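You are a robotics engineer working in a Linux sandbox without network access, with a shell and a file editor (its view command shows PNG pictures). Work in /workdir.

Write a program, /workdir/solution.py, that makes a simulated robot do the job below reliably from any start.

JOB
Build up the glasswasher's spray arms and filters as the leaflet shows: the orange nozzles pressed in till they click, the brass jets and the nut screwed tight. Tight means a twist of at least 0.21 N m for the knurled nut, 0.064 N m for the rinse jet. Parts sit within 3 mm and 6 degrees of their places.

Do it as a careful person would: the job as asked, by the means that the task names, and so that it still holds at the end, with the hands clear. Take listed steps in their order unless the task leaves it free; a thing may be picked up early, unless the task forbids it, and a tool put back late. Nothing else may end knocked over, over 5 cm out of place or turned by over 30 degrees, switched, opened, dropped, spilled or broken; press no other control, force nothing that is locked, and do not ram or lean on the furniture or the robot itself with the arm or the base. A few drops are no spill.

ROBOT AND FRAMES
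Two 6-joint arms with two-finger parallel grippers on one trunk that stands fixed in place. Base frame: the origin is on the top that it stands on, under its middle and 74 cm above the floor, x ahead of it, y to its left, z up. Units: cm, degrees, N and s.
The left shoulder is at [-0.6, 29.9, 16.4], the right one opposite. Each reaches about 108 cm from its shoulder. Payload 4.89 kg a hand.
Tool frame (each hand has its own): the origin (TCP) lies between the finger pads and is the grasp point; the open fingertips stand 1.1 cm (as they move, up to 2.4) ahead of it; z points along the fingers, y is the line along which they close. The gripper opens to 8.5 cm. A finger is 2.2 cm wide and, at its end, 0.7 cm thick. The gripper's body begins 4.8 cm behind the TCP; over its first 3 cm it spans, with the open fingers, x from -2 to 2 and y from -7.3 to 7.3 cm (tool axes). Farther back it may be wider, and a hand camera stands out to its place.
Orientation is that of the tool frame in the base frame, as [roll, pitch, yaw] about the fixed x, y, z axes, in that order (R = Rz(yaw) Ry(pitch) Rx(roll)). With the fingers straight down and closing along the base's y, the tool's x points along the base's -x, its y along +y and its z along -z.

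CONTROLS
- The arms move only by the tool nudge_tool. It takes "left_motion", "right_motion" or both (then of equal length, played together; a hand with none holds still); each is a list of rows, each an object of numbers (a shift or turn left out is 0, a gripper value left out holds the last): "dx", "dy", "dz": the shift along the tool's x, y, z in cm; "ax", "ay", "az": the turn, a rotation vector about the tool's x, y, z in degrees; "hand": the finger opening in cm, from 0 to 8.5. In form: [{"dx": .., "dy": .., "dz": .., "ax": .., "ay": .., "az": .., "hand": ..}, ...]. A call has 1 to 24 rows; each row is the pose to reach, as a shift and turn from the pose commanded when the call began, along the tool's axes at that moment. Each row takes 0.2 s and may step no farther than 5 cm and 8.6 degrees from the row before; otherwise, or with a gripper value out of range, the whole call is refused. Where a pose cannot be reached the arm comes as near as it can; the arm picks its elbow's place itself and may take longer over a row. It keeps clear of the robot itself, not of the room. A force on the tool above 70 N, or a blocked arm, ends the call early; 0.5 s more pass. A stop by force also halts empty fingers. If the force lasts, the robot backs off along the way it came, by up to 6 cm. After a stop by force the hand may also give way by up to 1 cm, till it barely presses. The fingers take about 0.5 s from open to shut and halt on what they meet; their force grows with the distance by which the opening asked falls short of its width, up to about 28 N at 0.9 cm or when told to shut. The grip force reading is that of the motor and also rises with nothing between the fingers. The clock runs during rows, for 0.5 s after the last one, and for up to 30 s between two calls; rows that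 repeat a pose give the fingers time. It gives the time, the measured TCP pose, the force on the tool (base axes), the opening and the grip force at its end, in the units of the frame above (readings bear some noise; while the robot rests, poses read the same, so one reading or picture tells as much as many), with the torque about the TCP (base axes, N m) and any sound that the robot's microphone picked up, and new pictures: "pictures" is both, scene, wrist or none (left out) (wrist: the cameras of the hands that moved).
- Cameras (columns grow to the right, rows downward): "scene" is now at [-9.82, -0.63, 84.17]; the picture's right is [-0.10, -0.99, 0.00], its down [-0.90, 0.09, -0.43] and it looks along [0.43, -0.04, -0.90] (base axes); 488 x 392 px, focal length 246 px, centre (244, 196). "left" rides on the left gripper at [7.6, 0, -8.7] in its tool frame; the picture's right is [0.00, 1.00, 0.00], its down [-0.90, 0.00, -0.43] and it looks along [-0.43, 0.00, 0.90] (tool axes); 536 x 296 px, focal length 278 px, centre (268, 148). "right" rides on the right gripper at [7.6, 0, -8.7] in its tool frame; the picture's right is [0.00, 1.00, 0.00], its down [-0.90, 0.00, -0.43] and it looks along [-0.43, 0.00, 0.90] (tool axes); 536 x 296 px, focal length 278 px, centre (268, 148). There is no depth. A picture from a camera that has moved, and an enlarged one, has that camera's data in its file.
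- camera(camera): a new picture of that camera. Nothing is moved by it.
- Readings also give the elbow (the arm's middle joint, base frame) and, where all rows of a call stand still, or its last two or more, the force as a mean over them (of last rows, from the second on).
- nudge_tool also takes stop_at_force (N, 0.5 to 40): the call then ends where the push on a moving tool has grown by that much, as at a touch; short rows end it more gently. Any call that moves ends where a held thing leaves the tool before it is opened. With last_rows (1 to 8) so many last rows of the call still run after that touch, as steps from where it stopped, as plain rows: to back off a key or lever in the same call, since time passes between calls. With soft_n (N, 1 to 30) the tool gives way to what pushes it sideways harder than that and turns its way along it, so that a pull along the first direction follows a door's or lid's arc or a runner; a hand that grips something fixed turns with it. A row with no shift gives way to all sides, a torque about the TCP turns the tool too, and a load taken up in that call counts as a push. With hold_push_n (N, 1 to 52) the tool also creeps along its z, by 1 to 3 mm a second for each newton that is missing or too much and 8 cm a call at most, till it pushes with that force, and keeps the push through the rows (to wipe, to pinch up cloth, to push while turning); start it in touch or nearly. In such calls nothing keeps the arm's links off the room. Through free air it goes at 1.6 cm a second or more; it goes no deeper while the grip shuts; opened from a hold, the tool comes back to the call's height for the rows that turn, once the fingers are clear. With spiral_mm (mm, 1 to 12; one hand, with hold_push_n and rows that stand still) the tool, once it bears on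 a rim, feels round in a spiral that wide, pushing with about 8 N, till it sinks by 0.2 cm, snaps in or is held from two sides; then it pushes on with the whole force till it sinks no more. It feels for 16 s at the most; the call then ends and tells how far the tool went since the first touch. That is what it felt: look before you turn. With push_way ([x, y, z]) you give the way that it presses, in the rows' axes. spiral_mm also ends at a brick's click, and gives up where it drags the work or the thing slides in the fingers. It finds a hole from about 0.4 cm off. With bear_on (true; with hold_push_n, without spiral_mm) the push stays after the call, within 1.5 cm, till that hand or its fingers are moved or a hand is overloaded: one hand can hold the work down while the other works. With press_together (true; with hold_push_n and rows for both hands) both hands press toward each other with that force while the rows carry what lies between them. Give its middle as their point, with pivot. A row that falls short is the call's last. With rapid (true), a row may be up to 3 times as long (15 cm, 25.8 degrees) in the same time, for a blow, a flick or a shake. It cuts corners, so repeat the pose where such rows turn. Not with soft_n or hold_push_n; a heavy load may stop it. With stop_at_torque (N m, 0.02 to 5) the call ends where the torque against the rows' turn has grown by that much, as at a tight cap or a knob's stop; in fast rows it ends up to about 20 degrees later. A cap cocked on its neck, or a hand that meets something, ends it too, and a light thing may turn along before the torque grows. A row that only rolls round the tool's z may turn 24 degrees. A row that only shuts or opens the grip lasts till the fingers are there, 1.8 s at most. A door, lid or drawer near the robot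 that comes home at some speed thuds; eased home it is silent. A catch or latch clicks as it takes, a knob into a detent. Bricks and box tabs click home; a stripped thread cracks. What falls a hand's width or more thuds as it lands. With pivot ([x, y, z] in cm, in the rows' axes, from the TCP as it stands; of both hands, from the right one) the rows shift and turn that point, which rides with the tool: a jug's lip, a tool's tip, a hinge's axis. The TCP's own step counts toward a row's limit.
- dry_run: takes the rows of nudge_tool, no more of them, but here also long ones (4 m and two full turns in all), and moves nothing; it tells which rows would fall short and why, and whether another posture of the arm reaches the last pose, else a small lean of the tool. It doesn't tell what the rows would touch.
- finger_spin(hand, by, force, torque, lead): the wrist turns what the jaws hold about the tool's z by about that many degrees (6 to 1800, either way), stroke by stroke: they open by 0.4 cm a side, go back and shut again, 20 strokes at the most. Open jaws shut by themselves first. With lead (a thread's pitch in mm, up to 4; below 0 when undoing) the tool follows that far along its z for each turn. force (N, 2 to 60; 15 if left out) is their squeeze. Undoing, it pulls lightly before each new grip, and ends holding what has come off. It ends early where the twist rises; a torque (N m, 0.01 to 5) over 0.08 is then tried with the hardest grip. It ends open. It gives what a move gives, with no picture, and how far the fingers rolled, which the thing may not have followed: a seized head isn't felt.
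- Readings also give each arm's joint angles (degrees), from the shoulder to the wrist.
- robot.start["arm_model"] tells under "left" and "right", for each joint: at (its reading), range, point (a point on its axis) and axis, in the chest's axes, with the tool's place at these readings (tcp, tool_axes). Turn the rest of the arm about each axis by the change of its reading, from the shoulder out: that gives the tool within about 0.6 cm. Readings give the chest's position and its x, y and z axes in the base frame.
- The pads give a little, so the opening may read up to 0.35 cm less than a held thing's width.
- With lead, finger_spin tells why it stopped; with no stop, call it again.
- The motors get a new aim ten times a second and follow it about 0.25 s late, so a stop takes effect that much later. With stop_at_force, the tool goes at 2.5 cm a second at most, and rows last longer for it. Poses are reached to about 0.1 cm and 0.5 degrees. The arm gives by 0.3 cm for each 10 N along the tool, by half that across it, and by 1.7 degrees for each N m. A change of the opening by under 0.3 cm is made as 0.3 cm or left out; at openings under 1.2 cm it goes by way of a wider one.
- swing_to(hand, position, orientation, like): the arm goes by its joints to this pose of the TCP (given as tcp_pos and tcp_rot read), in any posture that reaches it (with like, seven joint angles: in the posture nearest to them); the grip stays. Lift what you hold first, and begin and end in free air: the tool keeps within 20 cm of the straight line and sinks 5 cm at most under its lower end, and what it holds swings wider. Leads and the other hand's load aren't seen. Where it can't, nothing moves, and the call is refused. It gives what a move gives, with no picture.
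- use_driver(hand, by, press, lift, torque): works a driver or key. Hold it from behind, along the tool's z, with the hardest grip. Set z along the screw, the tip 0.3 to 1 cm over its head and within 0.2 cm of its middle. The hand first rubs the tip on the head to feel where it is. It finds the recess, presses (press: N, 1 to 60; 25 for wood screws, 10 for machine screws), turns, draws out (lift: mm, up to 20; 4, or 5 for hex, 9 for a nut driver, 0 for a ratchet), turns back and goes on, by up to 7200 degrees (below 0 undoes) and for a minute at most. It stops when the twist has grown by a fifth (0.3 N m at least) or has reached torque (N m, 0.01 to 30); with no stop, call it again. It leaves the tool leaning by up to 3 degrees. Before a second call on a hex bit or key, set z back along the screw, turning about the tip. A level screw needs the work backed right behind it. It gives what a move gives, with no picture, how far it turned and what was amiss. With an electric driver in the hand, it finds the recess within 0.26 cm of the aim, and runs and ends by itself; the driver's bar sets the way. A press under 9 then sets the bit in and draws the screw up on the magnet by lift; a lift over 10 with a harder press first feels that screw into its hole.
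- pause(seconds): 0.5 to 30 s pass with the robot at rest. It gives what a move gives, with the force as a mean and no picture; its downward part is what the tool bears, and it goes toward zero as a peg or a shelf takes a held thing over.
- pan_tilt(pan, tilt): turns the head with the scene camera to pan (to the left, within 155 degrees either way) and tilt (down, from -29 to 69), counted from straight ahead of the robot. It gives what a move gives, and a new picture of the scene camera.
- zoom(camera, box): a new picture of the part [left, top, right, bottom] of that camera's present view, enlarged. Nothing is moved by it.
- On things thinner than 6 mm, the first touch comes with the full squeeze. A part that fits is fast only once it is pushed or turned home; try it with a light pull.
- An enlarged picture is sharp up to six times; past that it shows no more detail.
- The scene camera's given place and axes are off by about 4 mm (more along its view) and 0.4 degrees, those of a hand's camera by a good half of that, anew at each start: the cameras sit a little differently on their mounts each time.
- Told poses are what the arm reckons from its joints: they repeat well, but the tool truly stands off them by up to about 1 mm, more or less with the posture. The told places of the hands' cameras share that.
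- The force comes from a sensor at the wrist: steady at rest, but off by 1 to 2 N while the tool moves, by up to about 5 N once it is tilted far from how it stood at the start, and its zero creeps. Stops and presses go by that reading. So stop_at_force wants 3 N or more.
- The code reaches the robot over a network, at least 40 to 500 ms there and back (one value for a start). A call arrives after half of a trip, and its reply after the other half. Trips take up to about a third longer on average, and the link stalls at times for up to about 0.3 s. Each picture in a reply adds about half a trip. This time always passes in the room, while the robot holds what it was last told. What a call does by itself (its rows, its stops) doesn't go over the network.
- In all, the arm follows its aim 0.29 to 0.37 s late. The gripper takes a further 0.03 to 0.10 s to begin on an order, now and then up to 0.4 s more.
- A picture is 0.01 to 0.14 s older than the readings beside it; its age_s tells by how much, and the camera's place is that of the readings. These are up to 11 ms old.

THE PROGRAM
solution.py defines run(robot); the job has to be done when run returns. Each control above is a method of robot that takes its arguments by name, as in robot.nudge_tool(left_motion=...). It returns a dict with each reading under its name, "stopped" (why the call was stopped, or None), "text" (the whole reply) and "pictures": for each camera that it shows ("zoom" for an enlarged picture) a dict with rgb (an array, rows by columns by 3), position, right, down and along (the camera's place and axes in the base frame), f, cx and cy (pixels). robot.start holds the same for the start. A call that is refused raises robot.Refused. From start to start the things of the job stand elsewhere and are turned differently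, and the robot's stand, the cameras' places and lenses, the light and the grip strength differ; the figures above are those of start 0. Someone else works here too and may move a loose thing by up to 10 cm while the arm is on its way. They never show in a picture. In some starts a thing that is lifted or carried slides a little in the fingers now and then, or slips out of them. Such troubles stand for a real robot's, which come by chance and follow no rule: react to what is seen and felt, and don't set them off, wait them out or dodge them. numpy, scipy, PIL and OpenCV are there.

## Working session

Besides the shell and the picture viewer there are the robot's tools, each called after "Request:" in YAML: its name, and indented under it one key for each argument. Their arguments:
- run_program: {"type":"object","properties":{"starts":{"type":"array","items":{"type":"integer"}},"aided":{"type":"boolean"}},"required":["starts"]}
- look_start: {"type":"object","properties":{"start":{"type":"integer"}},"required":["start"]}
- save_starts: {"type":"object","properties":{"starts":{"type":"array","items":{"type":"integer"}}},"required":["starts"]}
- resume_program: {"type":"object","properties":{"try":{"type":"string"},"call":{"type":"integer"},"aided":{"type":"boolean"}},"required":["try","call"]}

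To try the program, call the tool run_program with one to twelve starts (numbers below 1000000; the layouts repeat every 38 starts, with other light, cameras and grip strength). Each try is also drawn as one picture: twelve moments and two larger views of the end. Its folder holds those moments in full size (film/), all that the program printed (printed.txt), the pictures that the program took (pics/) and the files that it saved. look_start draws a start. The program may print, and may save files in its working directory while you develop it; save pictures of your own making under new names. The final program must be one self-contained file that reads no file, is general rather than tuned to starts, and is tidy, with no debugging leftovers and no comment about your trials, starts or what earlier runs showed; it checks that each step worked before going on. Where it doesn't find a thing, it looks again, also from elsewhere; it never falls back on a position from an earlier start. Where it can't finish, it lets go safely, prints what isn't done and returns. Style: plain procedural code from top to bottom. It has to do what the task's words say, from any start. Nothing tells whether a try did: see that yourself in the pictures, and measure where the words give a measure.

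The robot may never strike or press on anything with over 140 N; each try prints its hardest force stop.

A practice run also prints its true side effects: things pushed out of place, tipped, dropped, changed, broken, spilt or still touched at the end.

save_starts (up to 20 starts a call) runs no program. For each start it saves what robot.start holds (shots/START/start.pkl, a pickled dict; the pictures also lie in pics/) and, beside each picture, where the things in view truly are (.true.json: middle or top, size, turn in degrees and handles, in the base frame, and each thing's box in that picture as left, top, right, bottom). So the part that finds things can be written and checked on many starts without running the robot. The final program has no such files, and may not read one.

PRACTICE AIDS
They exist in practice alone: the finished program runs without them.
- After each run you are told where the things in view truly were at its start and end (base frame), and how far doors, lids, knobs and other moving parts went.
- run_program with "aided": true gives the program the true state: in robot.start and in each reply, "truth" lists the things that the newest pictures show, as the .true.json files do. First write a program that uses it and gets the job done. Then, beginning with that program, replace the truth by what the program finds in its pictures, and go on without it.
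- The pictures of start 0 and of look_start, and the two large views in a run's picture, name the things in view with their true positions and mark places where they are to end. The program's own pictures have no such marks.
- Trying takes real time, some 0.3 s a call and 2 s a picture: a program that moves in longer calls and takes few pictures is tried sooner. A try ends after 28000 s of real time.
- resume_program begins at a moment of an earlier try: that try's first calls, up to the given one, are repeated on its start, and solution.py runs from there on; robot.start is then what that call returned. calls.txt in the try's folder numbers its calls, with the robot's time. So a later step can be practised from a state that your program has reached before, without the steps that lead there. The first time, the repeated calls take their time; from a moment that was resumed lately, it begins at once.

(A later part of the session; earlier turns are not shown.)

```bash
cd /workdir; cat dev/p4_vision.py dev/p5_find.py
```

```text
# ---------------------------------------------------------------- fitting shapes to pictures

def outline(core, radius):
    """Points round a sweep's core, each with its outward direction."""
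    count = 3 if radius < 0.3 else 6 if radius < 1.3 else 9
    if core.any():
        count = 2 if radius < 0.5 else 4
    points, outward = [], []
    for quarter in range(4):
        angles = (quarter + (np.arange(count) + 0.5) / count) * np.pi / 2
        corner = core * np.sign([np.cos(angles[0]), np.sin(angles[0])])
        points += [corner] * count
        outward += [(np.cos(a), np.sin(a)) for a in angles]
        following = corner * ((-1, 1), (1, -1))[quarter % 2]
        span = length(following - corner)
        along = 0 if span == 0 else int(2.5 * np.sqrt(span)) + 1
        points += [corner + (following - corner) * (i + 0.5) / along for i in range(along)]
        outward += [(np.cos((quarter + 1) * np.pi / 2), np.sin((quarter + 1) * np.pi / 2))] * along
    return np.array(points), np.array(outward)


def sweep_edges(profile, core, pose, eye):
    """Points, tangents, outward directions and outline flags of the edges that face an eye."""
    eye = carry(inverse(pose), eye)
    base, out = outline(core, profile[1:-1, 0].max())
    steps = np.diff(profile, axis=0)
    slopes = np.c_[steps[:, 1], -steps[:, 0]] / length(steps)[:, None]
    rims = np.dstack([base + profile[:, :1, None] * out, np.repeat(profile[:, 1:], len(out), 1)])
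    normals = np.dstack([slopes[:, :1, None] * out, np.repeat(slopes[:, 1:], len(out), 1)])
    facing = ((eye - rims[:-1]) * normals).sum(2)
    before, after = facing[:-1] > 0, facing[1:] > 0
    convex = (steps[:-1, 0] * steps[1:, 1] - steps[:-1, 1] * steps[1:, 0] > 0)[:, None]
    shown = np.where(convex, before | after, before & after)
    tangents = np.broadcast_to(np.c_[-out[:, 1], out[:, 0], np.zeros(len(out))], rims[1:-1].shape)
    edges = [(rims[1:-1][shown], tangents[shown], (normals[:-1] + normals[1:])[shown], (before != after)[shown])]
    for band in range(1, len(steps) - 1):
        if slopes[band, 0] > 0.5 and length(steps[band]) > 0.3:
            for k in np.flatnonzero(facing[band] * np.roll(facing[band], 1) < 0):
                share = facing[band, k] / (facing[band, k] - facing[band, k - 1])
                ends = rims[band:band + 2, k] * (1 - share) + rims[band:band + 2, k - 1] * share
                count = int(5 * np.sqrt(length(steps[band])))
                edges.append((ends[0] + (ends[1] - ends[0]) * (np.arange(count)[:, None] + 0.5) / count,
                              np.tile(ends[1] - ends[0], (count, 1)), np.tile(normals[band, k], (count, 1)),
                              np.ones(count, bool)))
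    points, tangents, outward, flags = (np.concatenate(column) for column in zip(*edges))
    return carry(pose, points), tangents @ pose[:3, :3].T, outward @ pose[:3, :3].T, flags


def seen_edges(view, kind, pose, blockers=(), anywhere=False):
    """A shape's unhidden edge points in its own frame, their pixels, their normals there and outline flags."""
    shape = SHAPES[kind]
    camera = inverse(pose) @ eye_pose(view)
    points, tangents, outward, flags = (np.concatenate(column) for column in zip(
        *(sweep_edges(*one, camera[:3, 3]) for one in shape["sweeps"])))
    rays = camera[:3, 3] - points
    rays /= length(rays)[:, None]
    reach = np.arange(40) * (0.1 + 0.007 * np.arange(40)) + 0.2
    pack = packed(shape["solids"] + placed(list(blockers), inverse(pose)))
    depth = distances((points + reach[:, None, None] * rays).reshape(-1, 3), pack).reshape(len(reach), -1).min(0)
    across = np.cross(tangents, rays)
    across = (across * np.sign((across * outward).sum(1))[:, None]) @ camera[:3, :2]
    pixels = project(view, carry(pose, points))
    inside = ((pixels > 3) & (pixels < np.array(view["rgb"].shape[1::-1]) - 4)).all(1)
    shown = (depth > -0.05) & (inside | anywhere) & (length(across) > 1e-3)
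    return points[shown], pixels[shown], across[shown] / length(across[shown])[:, None], flags[shown]


def smoothed(view, blur):
    cache = view.setdefault("cache", {})
    if blur not in cache:
        cache[blur] = cv2.GaussianBlur(view["rgb"], (0, 0), blur)
    return cache[blur]


def ramp(values, low, high):
    return np.clip((values - low) / (high - low), 0, 1)


HUES = {"wash nozzle": (10, 29), "rinse jet": (33, 56), "thrust washer": (-14, 7), "fine sieve": (100, 155),
        "board": (200, 232)}


def tint(kind, rgb):
    """A measure that is higher on this kind of thing than round it."""
    if kind in HUES:
        hue, saturation, _ = np.moveaxis(cv2.cvtColor(rgb + 3, cv2.COLOR_RGB2HSV), -1, 0)
        low, high = HUES[kind]
        off = np.abs((hue - (low + high) / 2 + 180) % 360 - 180) - (high - low) / 2
        return ramp(off, 5, -1) * ramp(saturation, 0.3, 0.55)
    if kind in ("spacer sleeve", "knurled nut"):
        return -np.log(rgb.max(-1) + 10)
    return np.log(rgb[..., 0] + 10) * (kind not in ("overflow pipe", "filter cup", "leaflet"))


def edge_table(view, kind, pixels, normals, flags, step, half=20):
    """For each edge point, how much each place along its normal looks like that edge."""
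    image = smoothed(view, 0.7 * step)
    offsets = np.arange(-half - 1, half + 2) * step
    profiles = 0
    for aside in (-1.5, 0, 1.5):
        grid = pixels[:, None] + offsets[:, None] * normals[:, None] + aside * step * normals[:, None, ::-1] * (-1, 1)
        profiles = profiles + cv2.remap(image, grid.astype("f4"), None, cv2.INTER_LINEAR,
                                        borderMode=cv2.BORDER_REPLICATE) / 3
    level = ndimage.uniform_filter1d(profiles.mean(2), 9, axis=1)[:, 1:-1] + 30
    contrast = length(profiles[:, 2:] - profiles[:, :-2]) / level
    table = contrast / (contrast + 0.15)
    shade = tint(kind, profiles)
    fall = shade[:, :-2] - shade[:, 2:]
    table += 0.5 * flags[:, None] * fall / (np.abs(fall) + 0.2)
    return table - ndimage.uniform_filter1d(table, 15, axis=1) * 0.7, contrast


def edge_slopes(view, pose, points, normals):
    """Pixels by which edges move along their normals for a twist of the thing, and for one of the camera."""
    own = inverse(eye_pose(view)) @ pose
    seen = carry(own, points)
    pull = view["f"] / seen[:, 2:] * np.c_[normals, -(normals * seen[:, :2]).sum(1) / seen[:, 2]]
    turned = pull @ own[:3, :3]
    return (np.c_[turned, np.radians(np.cross(points, turned))], -np.c_[pull, np.radians(np.cross(seen, pull))])


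def nearest_peaks(table, contrast, within):
    """Offsets of the edges nearest to the model's, and how far each is to be trusted."""
    half = table.shape[1] // 2
    peaks = (contrast >= np.roll(contrast, 1, 1)) & (contrast > np.roll(contrast, -1, 1))
    worth = np.where(peaks, table, 0) * np.exp(-0.5 * ((np.arange(2 * half + 1) - half) / within) ** 2)
    best, rows = worth[:, 1:-1].argmax(1) + 1, np.arange(len(table))
    a, b, c = (contrast[rows, best + i] for i in (-1, 0, 1))
    offsets = best - half + np.clip(0.5 * (a - c) / np.minimum(a - 2 * b + c, -1e-6), -0.5, 0.5)
    return offsets, np.clip(worth[rows, best], 0, 0.3) / 0.3


def edge_data(view, kind, pose, step, blockers):
    points, pixels, normals, flags = seen_edges(view, kind, pose, list(blockers) + view.get("blockers", []))
    if len(points) < 8:
        return None
    table, contrast = edge_table(view, kind, pixels, normals, flags, step)
    return (table, contrast, np.where(flags, 1.0, 0.6), *(s / step for s in edge_slopes(view, pose, points, normals)))


def pixel_scale(view, pose):
    return view["f"] / max(1.0, carry(inverse(eye_pose(view)), pose[:3, 3])[2])


def fit(views, kind, pose, spread, reach, blockers=(), stray=0.0):
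    """The pose that best explains the views' edges, the least share of edges found in a view, and their weight.

    spread is how far each part of the twist is expected to be off, reach how far the edges may be, in cm.
    """
    spread, start = np.array(spread, float) + 1e-6, pose
    pose = pose @ from_twist(RANDOM.normal(0, spread * stray))
    for share in (1.0, 0.5, 0.25) if reach else ():
        data = [edge_data(view, kind, pose, max(1, round(pixel_scale(view, pose) * reach * share / 14)), blockers)
                for view in views]
        if not any(data):
            break
        table, _, weights, slopes, _ = (np.concatenate(column) for column in zip(*filter(None, data)))
        so_far, rows = to_twist(inverse(start) @ pose), np.arange(len(table))
        mean, scatter = np.zeros(6), np.diag((spread * share) ** 2)
        for blur in (3, 2.5, 2, 1.5, 1.2, 1, 0.7, 0.7):
            twists = np.r_[[mean], RANDOM.multivariate_normal(mean, scatter, 250, method="eigh")]
            places = np.clip(np.rint(twists @ slopes.T).astype(int) + 20, 0, 40)
            scores = ndimage.gaussian_filter1d(table, blur, axis=1)[rows, places] @ weights / weights.sum()
            best = twists[np.argsort(0.002 * (((twists + so_far) / spread) ** 2).sum(1) - scores)[:25]]
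            mean, scatter = best.mean(0), 0.75 * np.cov(best.T) + 0.25 * scatter
        pose = pose @ from_twist(mean)
    for within in (3.0, 2.0, 1.5, 1.5):
        data = [edge_data(view, kind, pose, 1 + (pixel_scale(view, pose) > 70), blockers) for view in views]
        if not any(data):
            break
        table, contrast, weights, slopes, _ = (np.concatenate(column) for column in zip(*filter(None, data)))
        offsets, trust = nearest_peaks(table, contrast, within)
        weighted = slopes.T * weights * trust / 10
        pose = pose @ from_twist(np.linalg.solve(weighted @ slopes + np.diag(spread ** -2),
                                                 weighted @ offsets - to_twist(inverse(start) @ pose) / spread ** 2))
    found = [(nearest_peaks(one[0], one[1], 1.5)[1] @ one[2], one[2].sum()) if one else (0, 1) for one in data]
    return pose, min(seen / due for seen, due in found), sum(seen - 0.45 * due for seen, due in found)


def best_fit(views, kind, pose, spread, reach, blockers=()):
    """The best of several fits from different beginnings, as (pose, match)."""
    fits = [fit(views, kind, pose, np.array(spread) / 3, reach / 4, blockers)]
    for attempt in range(12):
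        fits.append(fit(views, kind, pose, spread, reach / (1 + attempt % 2), blockers, min(1.0, attempt // 2 / 2)))
        best = max(fits, key=lambda one: one[2])
        if attempt >= 2 and best[1] > 0.82:
            break
    keepfit(views, kind, pose, spread, reach, blockers, best)  #D
    return best[:2]


def calibrate(views, things):
    """Correct the cameras' told poses, and the poses of things, till all views agree."""
    cameras = sorted({view["camera"] for view in views})
    spread = np.concatenate([spread for _, spread in things] + [[0.25] * 3 + [0.25] * 3] * len(cameras)) + 1e-6
    so_far = np.zeros(len(spread))
    for step, within in ((3, 6), (3, 4), (2, 4), (2, 3), (1, 3), (1, 2), (1, 1.5), (1, 1.5)):
        matrix, vector = np.diag(spread ** -2), -so_far / spread ** 2
        for view in views:
            for i, (thing, _) in enumerate(things):
                data = edge_data(view, thing["kind"], thing["pose"], step, ())
                if data:
                    offsets, trust = nearest_peaks(data[0], data[1], within)
                    slopes = np.zeros((len(offsets), len(spread)))
                    j = len(things) + cameras.index(view["camera"])
                    slopes[:, 6 * i:6 * i + 6], slopes[:, 6 * j:6 * j + 6] = data[3:]
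                    weighted = slopes.T * data[2] * trust / 10
                    matrix, vector = matrix + weighted @ slopes, vector + weighted @ offsets
        change = np.linalg.solve(matrix, vector)
        so_far += change
        twists = [from_twist(twist) for twist in change.reshape(-1, 6)]
        for (thing, _), twist in zip(things, twists):
            thing["pose"] = thing["pose"] @ twist
        for camera, twist in zip(cameras, twists[len(things):]):
            LENS[camera] = LENS.get(camera, np.eye(4)) @ twist


# ---------------------------------------------------------------- finding things

PARTS = {kind: kind for kind in ("overflow pipe", "filter cup", "fine sieve", "bearing ring", "wash arm",
                                 "spacer sleeve", "rinse arm", "thrust washer", "knurled nut")}
PARTS.update({"wash nozzle %d" % (i + 1): "wash nozzle" for i in range(6)})
PARTS.update({"rinse jet %d" % (i + 1): "rinse jet" for i in range(4)})
TWO_SIDED = ("overflow pipe", "bearing ring", "spacer sleeve", "thrust washer")


def middle_of(kind):
    shape = SHAPES[kind]
    return np.array([0, 0, (shape["low"] + shape["high"]) / 2 if "low" in shape else HUB_TOP])


def size_of(kind):
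    shape = SHAPES[kind]
    return np.hypot(shape["radius"], (shape["high"] - shape["low"]) / 2) if "tubes" in shape else 12.3


def solids_of(names):
    return [solid for name in names for solid in placed(SHAPES[WORLD[name]["kind"]]["solids"], WORLD[name]["pose"])]


def place_of(thing):
    return carry(thing["pose"], middle_of(thing["kind"]))


def lean_of(pose):
    return angle(pose[:3, 2], np.array([0, 0, 1.0]))


def floor_at(points):
    """The height of the table, the board or the plate under points."""
    points = np.asarray(points, float)
    heights = np.zeros(points.shape[:-1])
    for name, half, top in (("board", (14, 36), BOARD_TOP), ("plate", (9, 14), PLATE_TOP)):
        if name in WORLD:
            over = (np.abs(carry(inverse(WORLD[name]["pose"]), points)[..., :2]) < half).all(-1)
            heights = np.where(over, WORLD[name]["pose"][2, 3] + top, heights)
    return heights


def resting(kind, yaw, lean):
    """A part's pose at rest on the plane z = 0, with its middle over the origin."""
    pose = turn("z", yaw) @ turn("y", lean) @ shift(*-middle_of(kind))
    if "tubes" not in SHAPES[kind]:
        return shift(z=middle_of(kind)[2]) @ pose
    corners = [(x, 0, z) for outer, _, low, high in SHAPES[kind]["tubes"] for z in (low, high) for x in (-outer, outer)]
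    return shift(z=-carry(pose, corners)[:, 2].min()) @ pose


def settled(kind, pose):
    """A pose made exact where the part plainly rests flat; a part that is alike at both ends points up."""
    if kind not in PARTS.values():
        return pose
    middle = carry(pose, middle_of(kind))
    if kind in TWO_SIDED and pose[2, 2] < 0:
        pose = pose @ shift(z=SHAPES[kind]["high"]) @ turn("x", 180)
    for lean in (0, 90, 180):
        yaw = heading(pose[:3, 2] if lean == 90 else pose[:3, 0])
        flat = shift(*middle[:2], floor_at(middle)) @ resting(kind, yaw, lean)
        if abs(lean_of(pose) - lean) < 5 and length(carry(flat, middle_of(kind)) - middle) < 0.4:
            return flat
    return pose


def on_the_level(pose, sideways, yaw):
    """The spread of a twist that keeps a thing's height and lean."""
    return np.r_[sideways * np.sqrt(1.0001 - pose[2, :3] ** 2), yaw * np.abs(pose[2, :3])]


def ways_to_rest(kind, toppled):
    """The headings and leans in which a part is looked for."""
    if "tubes" not in SHAPES[kind]:
        return [(yaw, 0) for yaw in np.arange(0, 360 if kind == "plate" else 180, 2.5)]
    lying = [(yaw, 109 if kind == "fine sieve" else 90) for yaw in range(0, 360, 18)]
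    if kind in ("wash nozzle", "rinse jet"):
        return [(0, 0), (0, 180)] + lying
    leaning = [(yaw, lean) for lean in (20, 42) for yaw in range(0, 360, 45)] * (kind != "overflow pipe")
    return [(0, 0)] + leaning + (lying + [(0, 180)]) * toppled


def rescaled(view, factor):
    rgb = cv2.resize(smoothed(view, max(0.3, 0.4 / factor)), None, fx=factor, fy=factor)
    return dict(view, rgb=rgb, f=view["f"] * factor, centre=(view["centre"] + 0.5) * factor - 0.5, cache={})


def direction_maps(view, kind):
    """How much each pixel looks like an inner edge, or like the outline, for 16 directions of its normal."""
    image = smoothed(view, 0.8)
    level = cv2.blur(image.mean(2), (7, 7)) + 30
    slopes = [cv2.Sobel(image, -1, *order) / 4 for order in ((1, 0), (0, 1))]
    shade = cv2.GaussianBlur(tint(kind, image).astype("f4"), (0, 0), 0.6)
    falls = [cv2.Sobel(shade, -1, *order) / -4 for order in ((1, 0), (0, 1))]
    directions = [(float(np.cos(a)), float(np.sin(a))) for a in np.arange(16) * np.pi / 8]
    contrast = [length(c * slopes[0] + s * slopes[1]) / level for c, s in directions[:8]]
    edges = [one / (one + 0.15) for one in contrast]
    inner = [cv2.GaussianBlur(edges[i] - 0.7 * edges[i - 4], (0, 0), 0.8) for i in range(8)] * 2
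    fall = [c * falls[0] + s * falls[1] for c, s in directions]
    outer = [one + cv2.GaussianBlur(0.5 * f / (np.abs(f) + 0.2), (0, 0), 0.8) for one, f in zip(inner, fall)]
    return np.array([0.6 * one for one in inner] + outer, "f4")


def likely_pixels(view, kind, scale):
    """Where the middle of this kind of thing may be, by colour or by darkness."""
    image = smoothed(view, 0.8)
    if kind in HUES:
        return cv2.GaussianBlur(tint(kind, image), (0, 0), 0.6 * scale) > 0.15
    square = np.ones((int(6 * scale),) * 2, "u1")
    if kind == "bearing ring":
        ratio = (cv2.morphologyEx(image.min(2), cv2.MORPH_OPEN, square) + 5) / (image.min(2) + 5)
        return cv2.GaussianBlur(ratio, (0, 0), scale) < 0.93
    ratio = (image.max(2) + 5) / (cv2.morphologyEx(image.max(2), cv2.MORPH_CLOSE, square) + 5)
    if kind == "overflow pipe":
        return ratio > 0
    return cv2.GaussianBlur(ratio, (0, 0), (0.3 if "arm" in kind else 0.8) * scale) < 0.8


def in_sight(view, points):
    """Which points lie on the table with nothing big, and no part that is in its place, before them."""
    big = ROOM[1:] + view.get("blockers", []) + solids_of({"leaflet"} & set(WORLD))
    big += placed([TRAY], WORLD["board"]["pose"])
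    rays = eye_pose(view)[:3, 3] - points
    rays /= length(rays)[:, None]
    shown = points[:, 1] > -50
    for solids, depth, reaches in ((big, 0.9, (0, 2, 5, 8, 11, 15)), (solids_of(SEATED), 0, range(16))):
        for reach in reaches if solids else ():
            shown &= distances(points + reach * rays, packed(solids)) > -depth
    return shown


def changes(view, earlier):
    """The points of the table at which two pictures from the head differ."""
    points = np.mgrid[6:64:0.5, -52:46:0.5, 0:1].reshape(3, -1).T
    points[:, 2] = floor_at(points) + 0.8
    now, then = (cv2.remap(smoothed(one, 3), project(one, points)[None].astype("f4"), None, cv2.INTER_LINEAR)[0]
                 for one in (view, earlier))
    ratios = np.log((now + 15) / (then + 15))
    return points[length(ratios - np.median(ratios, 0)) > 0.25]


def credit(view, kind, points):
    """How far a match at each point is believed: less where none is expected, least where one was refuted."""
    factors = np.ones(len(points))
    if "expected" in view:
        factors[view["expected"].query(points[:, :2])[0] > 0.8] = 0.85
    for point in [point for other, point in REFUTED if other == kind]:
        factors[length((points - point)[:, :2]) < 1.5] *= 0 if view["camera"] == "scene" else 0.9
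    return factors


def candidates(view, kind, count, near=None, toppled=False):
    """The poses at which a kind's edges match a picture best; near is (point, radius) to search only there."""
    reference = np.array([33.0, 0, 0]) if near is None else near[0]
    scale = 14 if kind in ("wash nozzle", "rinse jet") else 10 if "tubes" in SHAPES[kind] else 6
    view = rescaled(view, scale / pixel_scale(view, shift(*reference)))
    rows, columns = np.nonzero(likely_pixels(view, kind, scale)[::2, ::2])
    pixels = np.c_[columns, rows] * 2
    rise = middle_of(kind)[2] - SHAPES[kind].get("low", 0)
    floors = floor_at(at_height(view, pixels, BOARD_TOP + rise))
    if reference[2] - size_of(kind) > floor_at(reference) + 0.3:
        floors[:] = reference[2] - rise
    points = at_height(view, pixels, floors[:, None] + rise)
    allowed = np.ones(len(points), bool) if near is None else length((points - near[0])[:, :2]) < near[1]
    allowed[allowed] = in_sight(view, points[allowed])
    pixels, points, floors = pixels[allowed], points[allowed], floors[allowed]
    factors = credit(view, kind, points)
    maps = np.pad(direction_maps(view, kind), ((0, 0), (120, 120), (120, 120)))
    cell_size = length(eye_pose(view)[:3, 3] - reference) / (6 if scale > 6 else 3)
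    cells = np.rint((points - reference)[:, :2] / cell_size) @ (1, 100)
    found = []
    for cell in np.unique(cells):
        own = np.flatnonzero(cells == cell)
        centre = points[own].mean(0)
        for yaw, lean in ways_to_rest(kind, toppled):
            rest = resting(kind, yaw, lean)
            lift = carry(rest, middle_of(kind))[2]
            pose = shift(*centre[:2], floors[own].mean()) @ rest
            _, edge, normals, flags = seen_edges(dict(view, blockers=[]), kind, pose, anywhere=True)
            few = slice(None, None, len(edge) // 70 + 1)
            offsets = np.rint(edge - project(view, carry(pose, middle_of(kind))))[few].astype(int).clip(-119, 119) + 120
            layers = np.rint(np.arctan2(normals[:, 1], normals[:, 0]) * 8 / np.pi).astype(int) % 16 + 16 * flags
            scores = maps[layers[few], pixels[own, 1:] + offsets[:, 1], pixels[own, :1] + offsets[:, 0]].mean(1)
            scores *= factors[own]
            for _ in range(3):
                best = own[scores.argmax()]
                spot = at_height(view, pixels[best], floors[best] + lift)
                found.append((scores.max(), shift(*spot[:2], floors[best]) @ rest))
                scores[length(pixels[own] - pixels[best]) < scale] = -1
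    chosen = []
    for score, pose in sorted(found, key=lambda pair: -pair[0]):
        same = [other for other in chosen
                if length((carry(pose, middle_of(kind)) - carry(other, middle_of(kind)))[:2]) < 1]
        if score > 0.05 and len(chosen) < count and len(same) < (3 if near is None else 6) and all(
                angle(pose[:3, 2], other[:3, 2]) > 30 for other in same):
            chosen.append(pose)
    return chosen


def freedom(kind, sideways, upward, lean):
    """The spread of a part's twist: turned parts have no turn of their own."""
    if "tubes" in SHAPES[kind]:
        return [sideways, sideways, max(sideways, upward), lean, lean, 0]
    return [sideways, sideways, upward, lean / 10, lean / 10, 2 * sideways + 0.5]


def find_board(view):
    rows, columns = np.nonzero(cv2.GaussianBlur(tint("board", smoothed(view, 2)), (0, 0), 2)[::3, ::3] > 0.3)
    points = at_height(view, np.c_[columns, rows] * 3, BOARD_TOP)[:, :2]
    blue = np.histogram2d(*points.T, bins=(np.arange(0, 71), np.arange(-60, 61)))[0] > 3
    covered = ndimage.uniform_filter(blue.astype(float), (28, 72), mode="constant")
    if covered.max() < 0.25:
        raise Setback("the parts board is not to be seen")
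    middle = np.argwhere(covered > covered.max() - 0.005).mean(0) - (0, 60)
    (x, y), _, yaw = cv2.minAreaRect(points[(np.abs(points - middle) < (17, 39)).all(1)].astype("f4"))
    pose = fit([view], "board", shift(x, y) @ turn("z", (yaw + 45) % 90 - 45), [1, 1, 0.3, 0, 0, 1], 2)[0]
    pose[2, 3] = 0
    WORLD["board"] = dict(kind="board", pose=pose)


def find_leaflet(view):
    pose = WORLD["board"]["pose"] @ shift(26)
    for offsets, reach in (([(x, y) for x in (-4, 0, 4) for y in range(-15, 16, 3)], 3),
                           ([(x, 0) for x in np.arange(-3, 3.1, 0.5)], 0.7)):
        fits = [fit([view, view["whole"]], "leaflet", pose @ shift(*offset), [reach / 2] * 2 + [0, 0, 0, 2], reach)
                for offset in offsets]
        pose = max(fits, key=lambda one: one[2])[0]
    WORLD["leaflet"] = dict(kind="leaflet", pose=pose)


def find_plate(view):
    found = sightings(view, "plate", candidates(view, "plate", 3, (WORLD["board"]["pose"][:3, 3], 24)))
    if not found or found[0][0] < 0.4:
        raise Setback("the sump plate is not to be seen")
    pose = found[0][1]
    WORLD["plate"] = dict(kind="plate", pose=shift(*pose[:2, 3], BOARD_TOP) @ turn("z", heading(pose[:3, 0])))


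def sightings(view, kind, guesses):
    """Guessed poses fitted to the picture, as (match, pose), the best first."""
    fits = [fit([view], kind, pose, freedom(kind, 0.2, 0.2, 6), 0.5) for pose in guesses]
    return sorted(((match, settled(kind, pose)) for pose, match, _ in fits), key=lambda pair: -pair[0])


def assign(view, wanted, near=None):
    """Find the wanted parts in a picture, none of them where a known part is, and note them."""
    eye = eye_pose(view)[:3, 3]
    taken = [place_of(thing) for name, thing in WORLD.items() if name not in wanted and name in PARTS]
    spots, best = [], {}
    for kind in sorted({PARTS[name] for name in wanted}):
        names = [name for name in PARTS if PARTS[name] == kind]
        guesses = candidates(view, kind, 5 + 3 * len(names), near, any(map(TRIES.get, names)))
        guesses += [WORLD[name]["pose"] for name in names if name in wanted and name in WORLD]
        for match, pose in sightings(view, kind, guesses):
            place = carry(pose, middle_of(kind))
            ray = (eye - place) / length(eye - place)
            match *= (match > 0.68) * credit(view, kind, place[None])[0]
            if match and not any(length(np.cross(ray, other - place)) < 1.1 for other in taken):
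                if not any(length((place - spot)[:2]) < 1.3 for spot in spots):
                    spots.append(place)
                best.setdefault((kind, np.argmin([length((place - spot)[:2]) for spot in spots])), (match, pose))
    matches = np.array([[best.get((PARTS[name], i), (0,))[0] for i in range(len(spots))] for name in wanted])
    for name in wanted:
        WORLD.pop(name, None)
    for row, column in zip(*linear_sum_assignment(matches ** 3, maximize=True)):
        if matches[row, column]:
            WORLD[wanted[row]] = dict(kind=PARTS[wanted[row]], pose=best[PARTS[wanted[row]], column][1])
            WORLD[wanted[row]]["match"] = matches[row, column]  #D


def neighbours(name, point, within=10):
    """The solids of the other things near a point."""
    skipped = [name, "leaflet"] + [held for held, _ in HELD.values()]
    solids = solids_of(other for other in WORLD if other not in skipped) + ROOM[4:6]
    return [solid for solid in solids if distances(point[None], packed([solid]))[0] < within]


def measure(views, name):
    """A part's pose from close pictures, and the share of its edges that the worse of them shows."""
    thing = WORLD[name]
    kind, place = thing["kind"], place_of(thing)
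    blockers = [solid for solid in neighbours(name, place) if solid[1][0] > 2 or solid[1][2] > 1.5]
    guesses = [thing["pose"]] + [pose for view in views for pose in candidates(view, kind, 4, (place, 1.3), True)]
    fits = []
    for reach in (0.9, 0.5):
        fits += [fit(views, kind, guess, freedom(kind, 0.4 * reach, 0.5 * reach, 9 * reach), reach, blockers)
                 for guess in guesses]
        best = [pose for pose, _, _ in sorted(fits, key=lambda one: -one[2])[:3]]
        guesses = best + [pose @ shift(z=height) @ turn("x", 180) for pose in best
                          for height in {SHAPES[kind]["high"], 2 * middle_of(kind)[2]}]
    pose, match, _ = fit(views, kind, best[0], freedom(kind, 0.1, 0.1, 3), 0.25, blockers)
    return settled(kind, pose), match
```

```bash
cd /workdir; cat dev/p6_plan.py dev/p8_run.py dev/dbg.py dev/mk.sh dev/final.sh tmp/edit.py
```

```text
# ---------------------------------------------------------------- choosing grips

# kind -> half width, the heights between which it is gripped, and how low fingers may reach at its place
GRIPS = {"overflow pipe": (1.2, 0.2, 8.8, 5.0), "filter cup": (2.4, 0.3, 3.8, 2.0), "fine sieve": (0.65, 0.8, 4.05, 2.8),
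         "bearing ring": (2.1, 0, 1.0, 0.2), "wash arm": (1.5, 0, 2.4, 0.2), "wash nozzle": (0.8, 0, 1.22, 0.25),
         "spacer sleeve": (1.645, 0, 2.2, 0.4), "rinse arm": (1.2, 0, 2.0, 0.2), "thrust washer": (1.4, 0, 1.0, 0.2),
         "knurled nut": (1.56, 0.63, 1.82, 0.6), "rinse jet": (0.87, 0, 1.28, 0.25)}

# name -> what takes it, its pose there, and how far over that it meets the rim and is free to move sideways
SEATS = {"overflow pipe": ("plate", shift(*PIPE_SEAT, PLATE_TOP - 1.6), 1.6, 1.6),
         "filter cup": ("plate", shift(*CUP_SEAT, PLATE_TOP - 1.6), 1.6, 1.6),
         "fine sieve": ("filter cup", shift(z=0.4), 3.4, 3.4)}
for part, height, spin in (("bearing ring", HUB_TOP, 0), ("wash arm", 6.4, 90), ("spacer sleeve", 8.8, 0),
                           ("rinse arm", 11.0, 0), ("thrust washer", SQUARE_TOP, 0), ("knurled nut", 14.0, 0)):
    rim = SQUARE_TOP if height < SQUARE_TOP else THREAD_TOP
    SEATS[part] = "plate", shift(z=height) @ turn("z", spin), rim - height, THREAD_TOP - height
for part, arm, depth in (("wash nozzle", "wash arm", 0.9), ("rinse jet", "rinse arm", 0.5)):
    for number, hole in enumerate(sorted(SHAPES[arm]["holes"], key=abs), 1):
        SEATS["%s %d" % (part, number)] = arm, shift(hole, 0, SHAPES[arm]["thick"]), depth, depth

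# kind -> how far over its place it comes to bear before it is pressed or screwed home
PROUD = {"wash nozzle": 0.3, "knurled nut": 0.75, "rinse jet": 0.34}

# kind -> the twist to which it is screwed in, and the twist that it then has to withstand, in N m
THREADS = {"knurled nut": (0.3, 0.25), "rinse jet": (0.1, 0.085)}
PITCH = 0.125


def seat_of(name):
    return WORLD[SEATS[name][0]]["pose"] @ SEATS[name][1]


def grips(kind, tilt):
    """Places on a part for the middle of the fingertips' edge at one tilt of the tool, and how poor each is."""
    _, low, high, _ = GRIPS[kind]
    x, z = np.meshgrid(np.arange(-15, 16) / 10, np.arange(low - 1.5, high + 1.5, 0.05))
    edges = np.c_[x.ravel(), np.zeros(x.size), z.ravel()]
    wall = (np.linspace((0, 0, low), (0, 0, high), 40)[:, None] - edges) @ downward(0, tilt)[:3, :3]
    touch = ramp(np.abs(wall[..., 0]), 1.1, 0.7) * ramp(wall[..., 2], 0, -0.3) * ramp(wall[..., 2], -3.2, -2.9)
    span = touch.mean(0) * (high - low)
    centre = (wall * touch[..., None]).sum(0) / (touch.sum(0)[:, None] + 1e-6)
    poor = (3 * ramp(span, min(high - low, 2.2), 0) + 0.4 * np.abs(centre[:, 0]) + 0.1 * np.abs(centre[:, 2] + 1)
            + 0.03 * np.abs(edges[:, 2] - (low + high) / 2))
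    return edges[span > 0.3], poor[span > 0.3]


def lowest_corner(pose, edges, tilt, half_width):
    """How low the fingertips reach for each of these grips on a part at a pose."""
    rises = np.abs((pose @ downward(0, tilt))[2, :2])
    return carry(pose, edges)[:, 2] - rises @ (1.1, half_width + 1.0)


def ways_to_hold(name, lean):
    """Grips across a part that suit both where it lies and the lean at which it is to be set down.

    The lean is None for its place. Each way has a cost, the part's pose as gripped, the tool's pose on it,
    the width between the fingers and the part's pose as it is to rest.
    """
    kind, pose = WORLD[name]["kind"], WORLD[name]["pose"]
    half_width, _, _, lowest = GRIPS[kind]
    round_ = "tubes" in SHAPES[kind]
    if round_:
        pose = pose @ turn("z", heading(-pose[2, :2]))
    bottom = place_of(WORLD[name])[2] - carry(resting(kind, 0, lean_of(pose)), middle_of(kind))[2]
    steepest = 65 if lean is not None else 0 if kind in THREADS else 30
    for tilt in range(-170, 181, 10):
        last_slant = abs(abs(tilt) - (lean or 0))
        if last_slant > steepest:
            continue
        edges, poor = grips(kind, tilt)
        rest = np.eye(4) if lean is None else resting(kind, 0, np.copysign(lean, tilt))
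        suits = lowest_corner(rest, edges, tilt, half_width) > (lowest if lean is None else 0.2) - 0.01
        if lean is None and kind in THREADS:
            suits &= edges[:, 0] == 0
        for spin in range(0, 360, 15 if round_ else 180):
            spun = pose @ turn("z", spin)
            way = spun @ downward(0, tilt)
            slant = 180 - lean_of(way)
            if slant > 65:
                continue
            heights = lowest_corner(spun, edges, tilt, half_width) - bottom
            fitting = [np.where(suits & (heights > rise), poor, np.inf) for rise in (0.19, 0.6, 1.1, 1.5)]
            for best in {costs.argmin() for costs in fitting if costs.min() < np.inf}:
                cost = poor[best] + (slant / 50) ** 2 + (last_slant / (25 if lean is None else 50)) ** 2 + abs(way[2, 1])
                grip = shift(*edges[best]) @ downward(0, tilt) @ shift(z=-fingertip(2 * half_width))
                yield dict(cost=cost, pose=spun, grip=grip, width=2 * half_width, rest=rest)


def ways_to_shift(name):
    """Grips from above on any two sides of a part, good enough to move it into the open as it lies."""
    kind, pose, middle = WORLD[name]["kind"], WORLD[name]["pose"], place_of(WORLD[name])
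    points = carry(pose, part_balls(kind)[:, :3])
    foot = np.r_[middle[:2], points[:, 2].min()]
    low = max(0.25, middle[2] - foot[2] - 1.0)
    for yaw in range(0, 360, 15):
        across = (points - foot) @ downward(yaw)[:3, 1]
        oblique = abs(np.sin(2 * np.arcsin(np.clip(pose[:3, 2] @ downward(yaw)[:3, 1], -1, 1))))
        for tilt, aside, rise in itertools.product((0, -15, 15), (0, -0.6, 0.6), (0, 0.3)):
            edge = foot + (0, 0, low + rise + 1.1 * abs(np.sin(np.radians(tilt))))
            if np.ptp(across) < 7.2 and edge[2] < middle[2] - 0.15:
                tool = (shift(*edge) @ downward(yaw, tilt)
                        @ shift(aside, (across.min() + across.max()) / 2, -fingertip(np.ptp(across))))
                yield dict(cost=1.5 * oblique + np.ptp(across) / 2 + abs(tilt) / 15 + 2 * abs(aside) + 3 * rise, pose=pose,
                           grip=inverse(pose) @ tool, width=np.ptp(across), rest=shift(*-foot) @ pose)


def ways_by_the_hub(name):
    """Grips along an arm, on the ends of its hub, to move it away from what it lies against."""
    shape = SHAPES[PARTS[name]]
    width = 2 * shape["solids"][1][1][0]
    for yaw, aside in itertools.product((90, 270), (0, -0.4, 0.4)):
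        grip = shift(z=shape["thick"] + 0.12) @ downward(yaw) @ shift(aside, 0, -fingertip(width))
        yield dict(cost=2 * abs(aside), pose=WORLD[name]["pose"], grip=grip, width=width, rest=np.eye(4))


def awkwardness(hand, tool, width, spare, heights, pack):
    """How cramped the hand is as it opens and shuts at a pose, backs off and rises; infinite where it can't."""
    opened, shut = hand_balls(width + spare), hand_balls(width)
    checks = [(tool, opened), (tool, shut)] + [(tool @ shift(z=-back), opened) for back in (5, 2.5, 1)]
    checks += [(shift(z=height) @ tool, shut) for height in heights]
    if any(clearance(hand, pose, balls, pack) < 0.03 for pose, balls in checks):
        return np.inf
    q = joints_for(hand, tool)
    to_limits = np.minimum(q - JOINT_LOW, JOINT_HIGH - q)
    balls = moved_balls(tool, opened)
    strays = np.array([(x * far, y * far, 0) for far in (0.3, 0.8) for x, y in ((1, 0), (0, 1), (-1, 0), (0, -1))])
    gaps = distances((balls[:, :3] + strays[:, None]).reshape(-1, 3), pack).reshape(len(strays), -1) - balls[:, 3]
    trunk = packed(SHOULDERS + arm_balls(hand, q)[1] + arm_balls(OTHER[hand], PARKED)[1])
    to_trunk = (distances(balls[:, :3], trunk) - balls[:, 3]).min()
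    return (0.4 * (gaps.min(1) < 0).sum() + abs(q[5]) / 300 + 2 * ramp(to_limits, 15, 0).sum()
            + 6 * ramp(to_trunk, 4, 0))


def free_spots(name):
    """Level places with room round them to set a part down, as (cost, point), the best first."""
    kind, pack = WORLD[name]["kind"], obstacles("left", without=[name])
    size = {"overflow pipe": 5.0, "wash arm": 12.0, "rinse arm": 12.0}.get(kind, SHAPES[kind]["radius"] + 0.8)
    around = np.array([(np.cos(a), np.sin(a), 0) for a in np.arange(12) * np.pi / 6])
    if "holes" in SHAPES[kind]:
        footprint = np.array([(x, y, 0) for x in np.linspace(-size, size, 13) for y in (-2.2, 0, 2.2)])
    else:
        footprint = np.concatenate([around * far for far in np.linspace(0, size, 4)])
    surroundings = np.concatenate([around * far for far in (3.0, 4.0, 5.5)])
    spots = []
    for x in np.arange(18.0, 45, 1.5):
        for y in np.arange(-42.0, 42, 1.5):
            spot = np.array([x, y, floor_at((x, y, 0))])
            gaps = distances(np.r_[footprint, surroundings] + spot + (0, 0, 0.5), pack)
            if spot[2] < PLATE_TOP and np.abs(gaps[:len(footprint)] - 0.5).max() < 0.1:
                cost = 0.15 * (gaps < 0.4).sum() + length(spot - place_of(WORLD[name])) / 40 + abs(x - 30) / 30
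                spots.append((cost + unrest(name), spot))
    chosen = []
    for cost, spot in sorted(spots, key=lambda pair: pair[0]):
        if len(chosen) < 8 and all(length(spot - other) > 5 for _, other in chosen):
            chosen.append((cost, spot))
    return chosen


def best_release(hand, name, way, spots, packs):
    """The least awkward pose for a held part on one of these spots, or with none at its place, as (cost, pose)."""
    kind = WORLD[name]["kind"]
    spins = range(0, 360, 15 if "tubes" in SHAPES[kind] else 180)
    if spots is None:
        free = SEATS[name][3]
        heights, goals = (free / 2, free, free + 3), [(0, seat_of(name) @ turn("z", spin)) for spin in spins]
    else:
        heights = (3,)
        goals = [(cost, shift(*spot) @ turn("z", spin) @ way["rest"]) for cost, spot in spots for spin in spins]
    best = (np.inf, None)
    for cost, pose in goals:
        if cost < best[0]:
            cost += awkwardness(hand, pose @ way["grip"], way["width"], 0.5, heights, packs[hand]) + unrest(name)
        for degrees in (-12, 12) if spots is None and kind == "wash nozzle" and cost < best[0] else ():
            turned = pose @ turn("z", degrees) @ way["grip"]
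            cost += 5 * (clearance(hand, turned, hand_balls(way["width"]), packs[hand]) < 0.03)
        if cost < best[0] and abs(lean_of(pose) - 90) < 35:
            next_grip = shift(*carry(pose, middle_of(kind))) @ downward(heading(-pose[:3, 2]), 30) @ shift(z=-2.5)
            cost += min(awkwardness(either, next_grip, 2 * GRIPS[kind][0], 1.2, (), packs[either]) for either in SIDE)
        if cost < best[0]:
            best = cost, pose
    return best


def best_move(name, ways, spots):
    """The cheapest of these ways, completed by the hand, the fingers' spare opening and the part's goal; or None."""
    packs = {hand: obstacles(hand, without=[name]) for hand in SIDE}
    best, releases = dict(cost=np.inf), {}
    for way, hand in itertools.product(sorted(ways, key=lambda one: one["cost"]), SIDE):
        for spare, penalty in ((1.2, 0), (0.6, 1)):
            cost = way["cost"] + penalty + unrest(name)
            if cost < best["cost"]:
                cost += awkwardness(hand, way["pose"] @ way["grip"], way["width"], spare, (3,), packs[hand])
            if cost < best["cost"]:
                key = hand, way["grip"].round(2).tobytes()
                if key not in releases:
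                    releases[key] = best_release(hand, name, way, spots, packs)
                if cost + releases[key][0] < best["cost"]:
                    best = dict(way, cost=cost + releases[key][0], hand=hand, spare=spare, goal=releases[key][1],
                                final=spots is None)
    return best if "hand" in best else None


def plan_move(name, to_place):
    """How to take a part to its place, or else a step nearer: upright, on its side or just into the open."""
    move = to_place and best_move(name, ways_to_hold(name, None), None)
    spots = [] if move else free_spots(name)
    move = move or best_move(name, ways_to_hold(name, 0), spots)
    if "holes" in SHAPES[PARTS[name]]:
        return move or best_move(name, ways_by_the_hub(name), spots)
    if lean_of(WORLD[name]["pose"]) > 125:
        move = move or best_move(name, ways_to_hold(name, 115), spots)
    return move or best_move(name, ways_to_shift(name), spots)


def run(robot):
    robot = Counted(robot)  #D
    begin(robot)
    going = persist(robot, "plate", first_survey)
    checkpoint("survey")  #D
    for _ in range(3):
        for name in ORDER:
            going = going and (name in DONE or persist(robot, name, fit_part, name))
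        going = going and persist(robot, "review", review) and len(DONE) < len(ORDER)
    persist(robot, "plate", finish)
    missing = [name for name in ORDER if name not in DONE]
    print("Not done: " + ", ".join(missing) if missing else "All parts are in their places.")
    log("END", missing, TRIES)  #D
import builtins, pickle, time, json
def log(*a):
    builtins.print('[%.0f]'%READ.get('clock',0),*a,file=open('log.txt','a'))
def rd(x,n=2): return np.round(np.asarray(x,float),n).tolist()
def trace(hand,poses,opening,options,reply):
    ex=[l for l in extra(reply) if 'the commanded pose now lies' not in l]
    if ex or (reply['stopped'] and 'as much as was asked' not in reply['stopped']): log('   send',hand,len(poses),opening,options,'|',(reply['stopped'] or '')[:90],ex)
def keep(name,obj):
    def small(o):
        if isinstance(o,dict): return {k:(np.clip(v,0,255).astype('u1') if k=='rgb' and o.get('camera')!='scene' else v.astype('f2') if k=='rgb' else small(v)) for k,v in o.items() if k not in('cache',)}
        if isinstance(o,list): return [small(v) for v in o]
        return o
    pickle.dump(small(obj),open(name+'.pkl','wb'))
STATE=None; CALLS=[0]; TRUTH={}
class Counted:
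    def __init__(s,r): s.r=r; s.start=r.start; s.Refused=r.Refused
    def __getattr__(s,n):
        def call(**k):
            CALLS[0]+=1; out=getattr(s.r,n)(**k)
            if 'truth' in out: TRUTH['now']=out['truth']
            if n in('finger_spin',): log('   ',n,k,extra(out))
            return out
        return call
def extra(reply): return [l for l in reply['text'].split('\n') if not l.startswith(('left_','right_','chest','head','clock','left joints','right joints'))]
def checkpoint(tag):
    log('== CHECKPOINT',CALLS[0],tag)
    wide={h:dict(v,rgb=np.zeros(v['rgb'].shape[:2]+(0,),'f4'),cache={}) for h,v in FIRST.items() if h!='scene'}
    if tag=='survey': keep('first',dict(FIRST['scene'],whole=None))
    pickle.dump(dict(WORLD=WORLD,LENS=LENS,AIM=AIM,HELD=HELD,TRIES=TRIES,SEATED=SEATED,DONE=DONE,ASKED=ASKED,wide=wide,calls=CALLS[0],READ={k:v for k,v in READ.items() if k.startswith(('left','right'))}),open('state_%d.pkl'%CALLS[0],'wb'))
def restore(robot):
    if STATE is None: return False
    import base64; S=pickle.loads(base64.b64decode(STATE))
    if isinstance(S['SEATED'],set): S['DONE']=set(S['SEATED']); S['SEATED']={n:shift() for n in S['SEATED']}; S['ASKED']={h:0. if h in S['HELD'] else 8.5 for h in SIDE}
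    for k in('WORLD','LENS','AIM','HELD','TRIES','READ','SEATED','DONE','ASKED'): globals()[k].update(S[k])
    note(robot.start); FIRST.update(S['wide']); CALLS[0]=S['calls']; FIRST['scene']=None; return True
def truth_of(kind,near):
    T=[t for t in TRUTH.get('now',[]) if t['name']==kind]
    if not T: return None
    t=min(T,key=lambda t:length(t['centre']-near)); return t['centre'],t['tilt'],t['yaw']
def keepfit(views,kind,pose,spread,reach,blockers,best):
    if best[1]<.7 and 'clock' in READ: keep('fit_%04d'%READ['clock'],dict(views=views,kind=kind,pose=pose,spread=spread,reach=reach,blockers=blockers,best=best[0],lens=LENS))
#!/bin/bash
# usage: mk.sh runfile [state.pkl]
cd /workdir/dev; cat p1_model.py dbg.py p2_motion.py p3_camera.py p4_vision.py p5_find.py p6_plan.py p7_job.py $1 > ../solution.py
cd ..; if [ -n "$2" ]; then echo "STATE='$(base64 -w0 $2)'" >> solution.py; fi; python3 -m py_compile solution.py
#!/bin/bash
cd /workdir/dev; cat p1_model.py p2_motion.py p3_camera.py p4_vision.py p5_find.py p6_plan.py p7_job.py p8_run.py | grep -v '#D$' > ../solution.py
cd ..; python3 -m py_compile solution.py; grep -nE "\b(log|rd|keep|keepfit|trace|checkpoint|Counted)\(" solution.py | grep -v np.log; awk 'length>120{print FILENAME": "FNR" long"}' solution.py; wc -l solution.py
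import sys
def sub(f,old,new):
    p='/workdir/dev/'+f; s=open(p).read()
    assert s.count(old)==1,(f,s.count(old),old[:70])
    open(p,'w').write(s.replace(old,new))
def subfn(f,name,new):
    "replace a whole top-level function"
    import re
    p='/workdir/dev/'+f; s=open(p).read()
    m=re.search(r'^def %s\(.*?(?=^\S|\Z)'%name,s[:],re.S|re.M)
    start=s.index('def %s('%name); rest=s[start:]; n=re.search(r'\n\n\n?(?=\S)',rest); end=start+(n.start() if n else len(rest.rstrip('\n')))
    open(p,'w').write(s[:start]+new.strip('\n')+s[end:])
```

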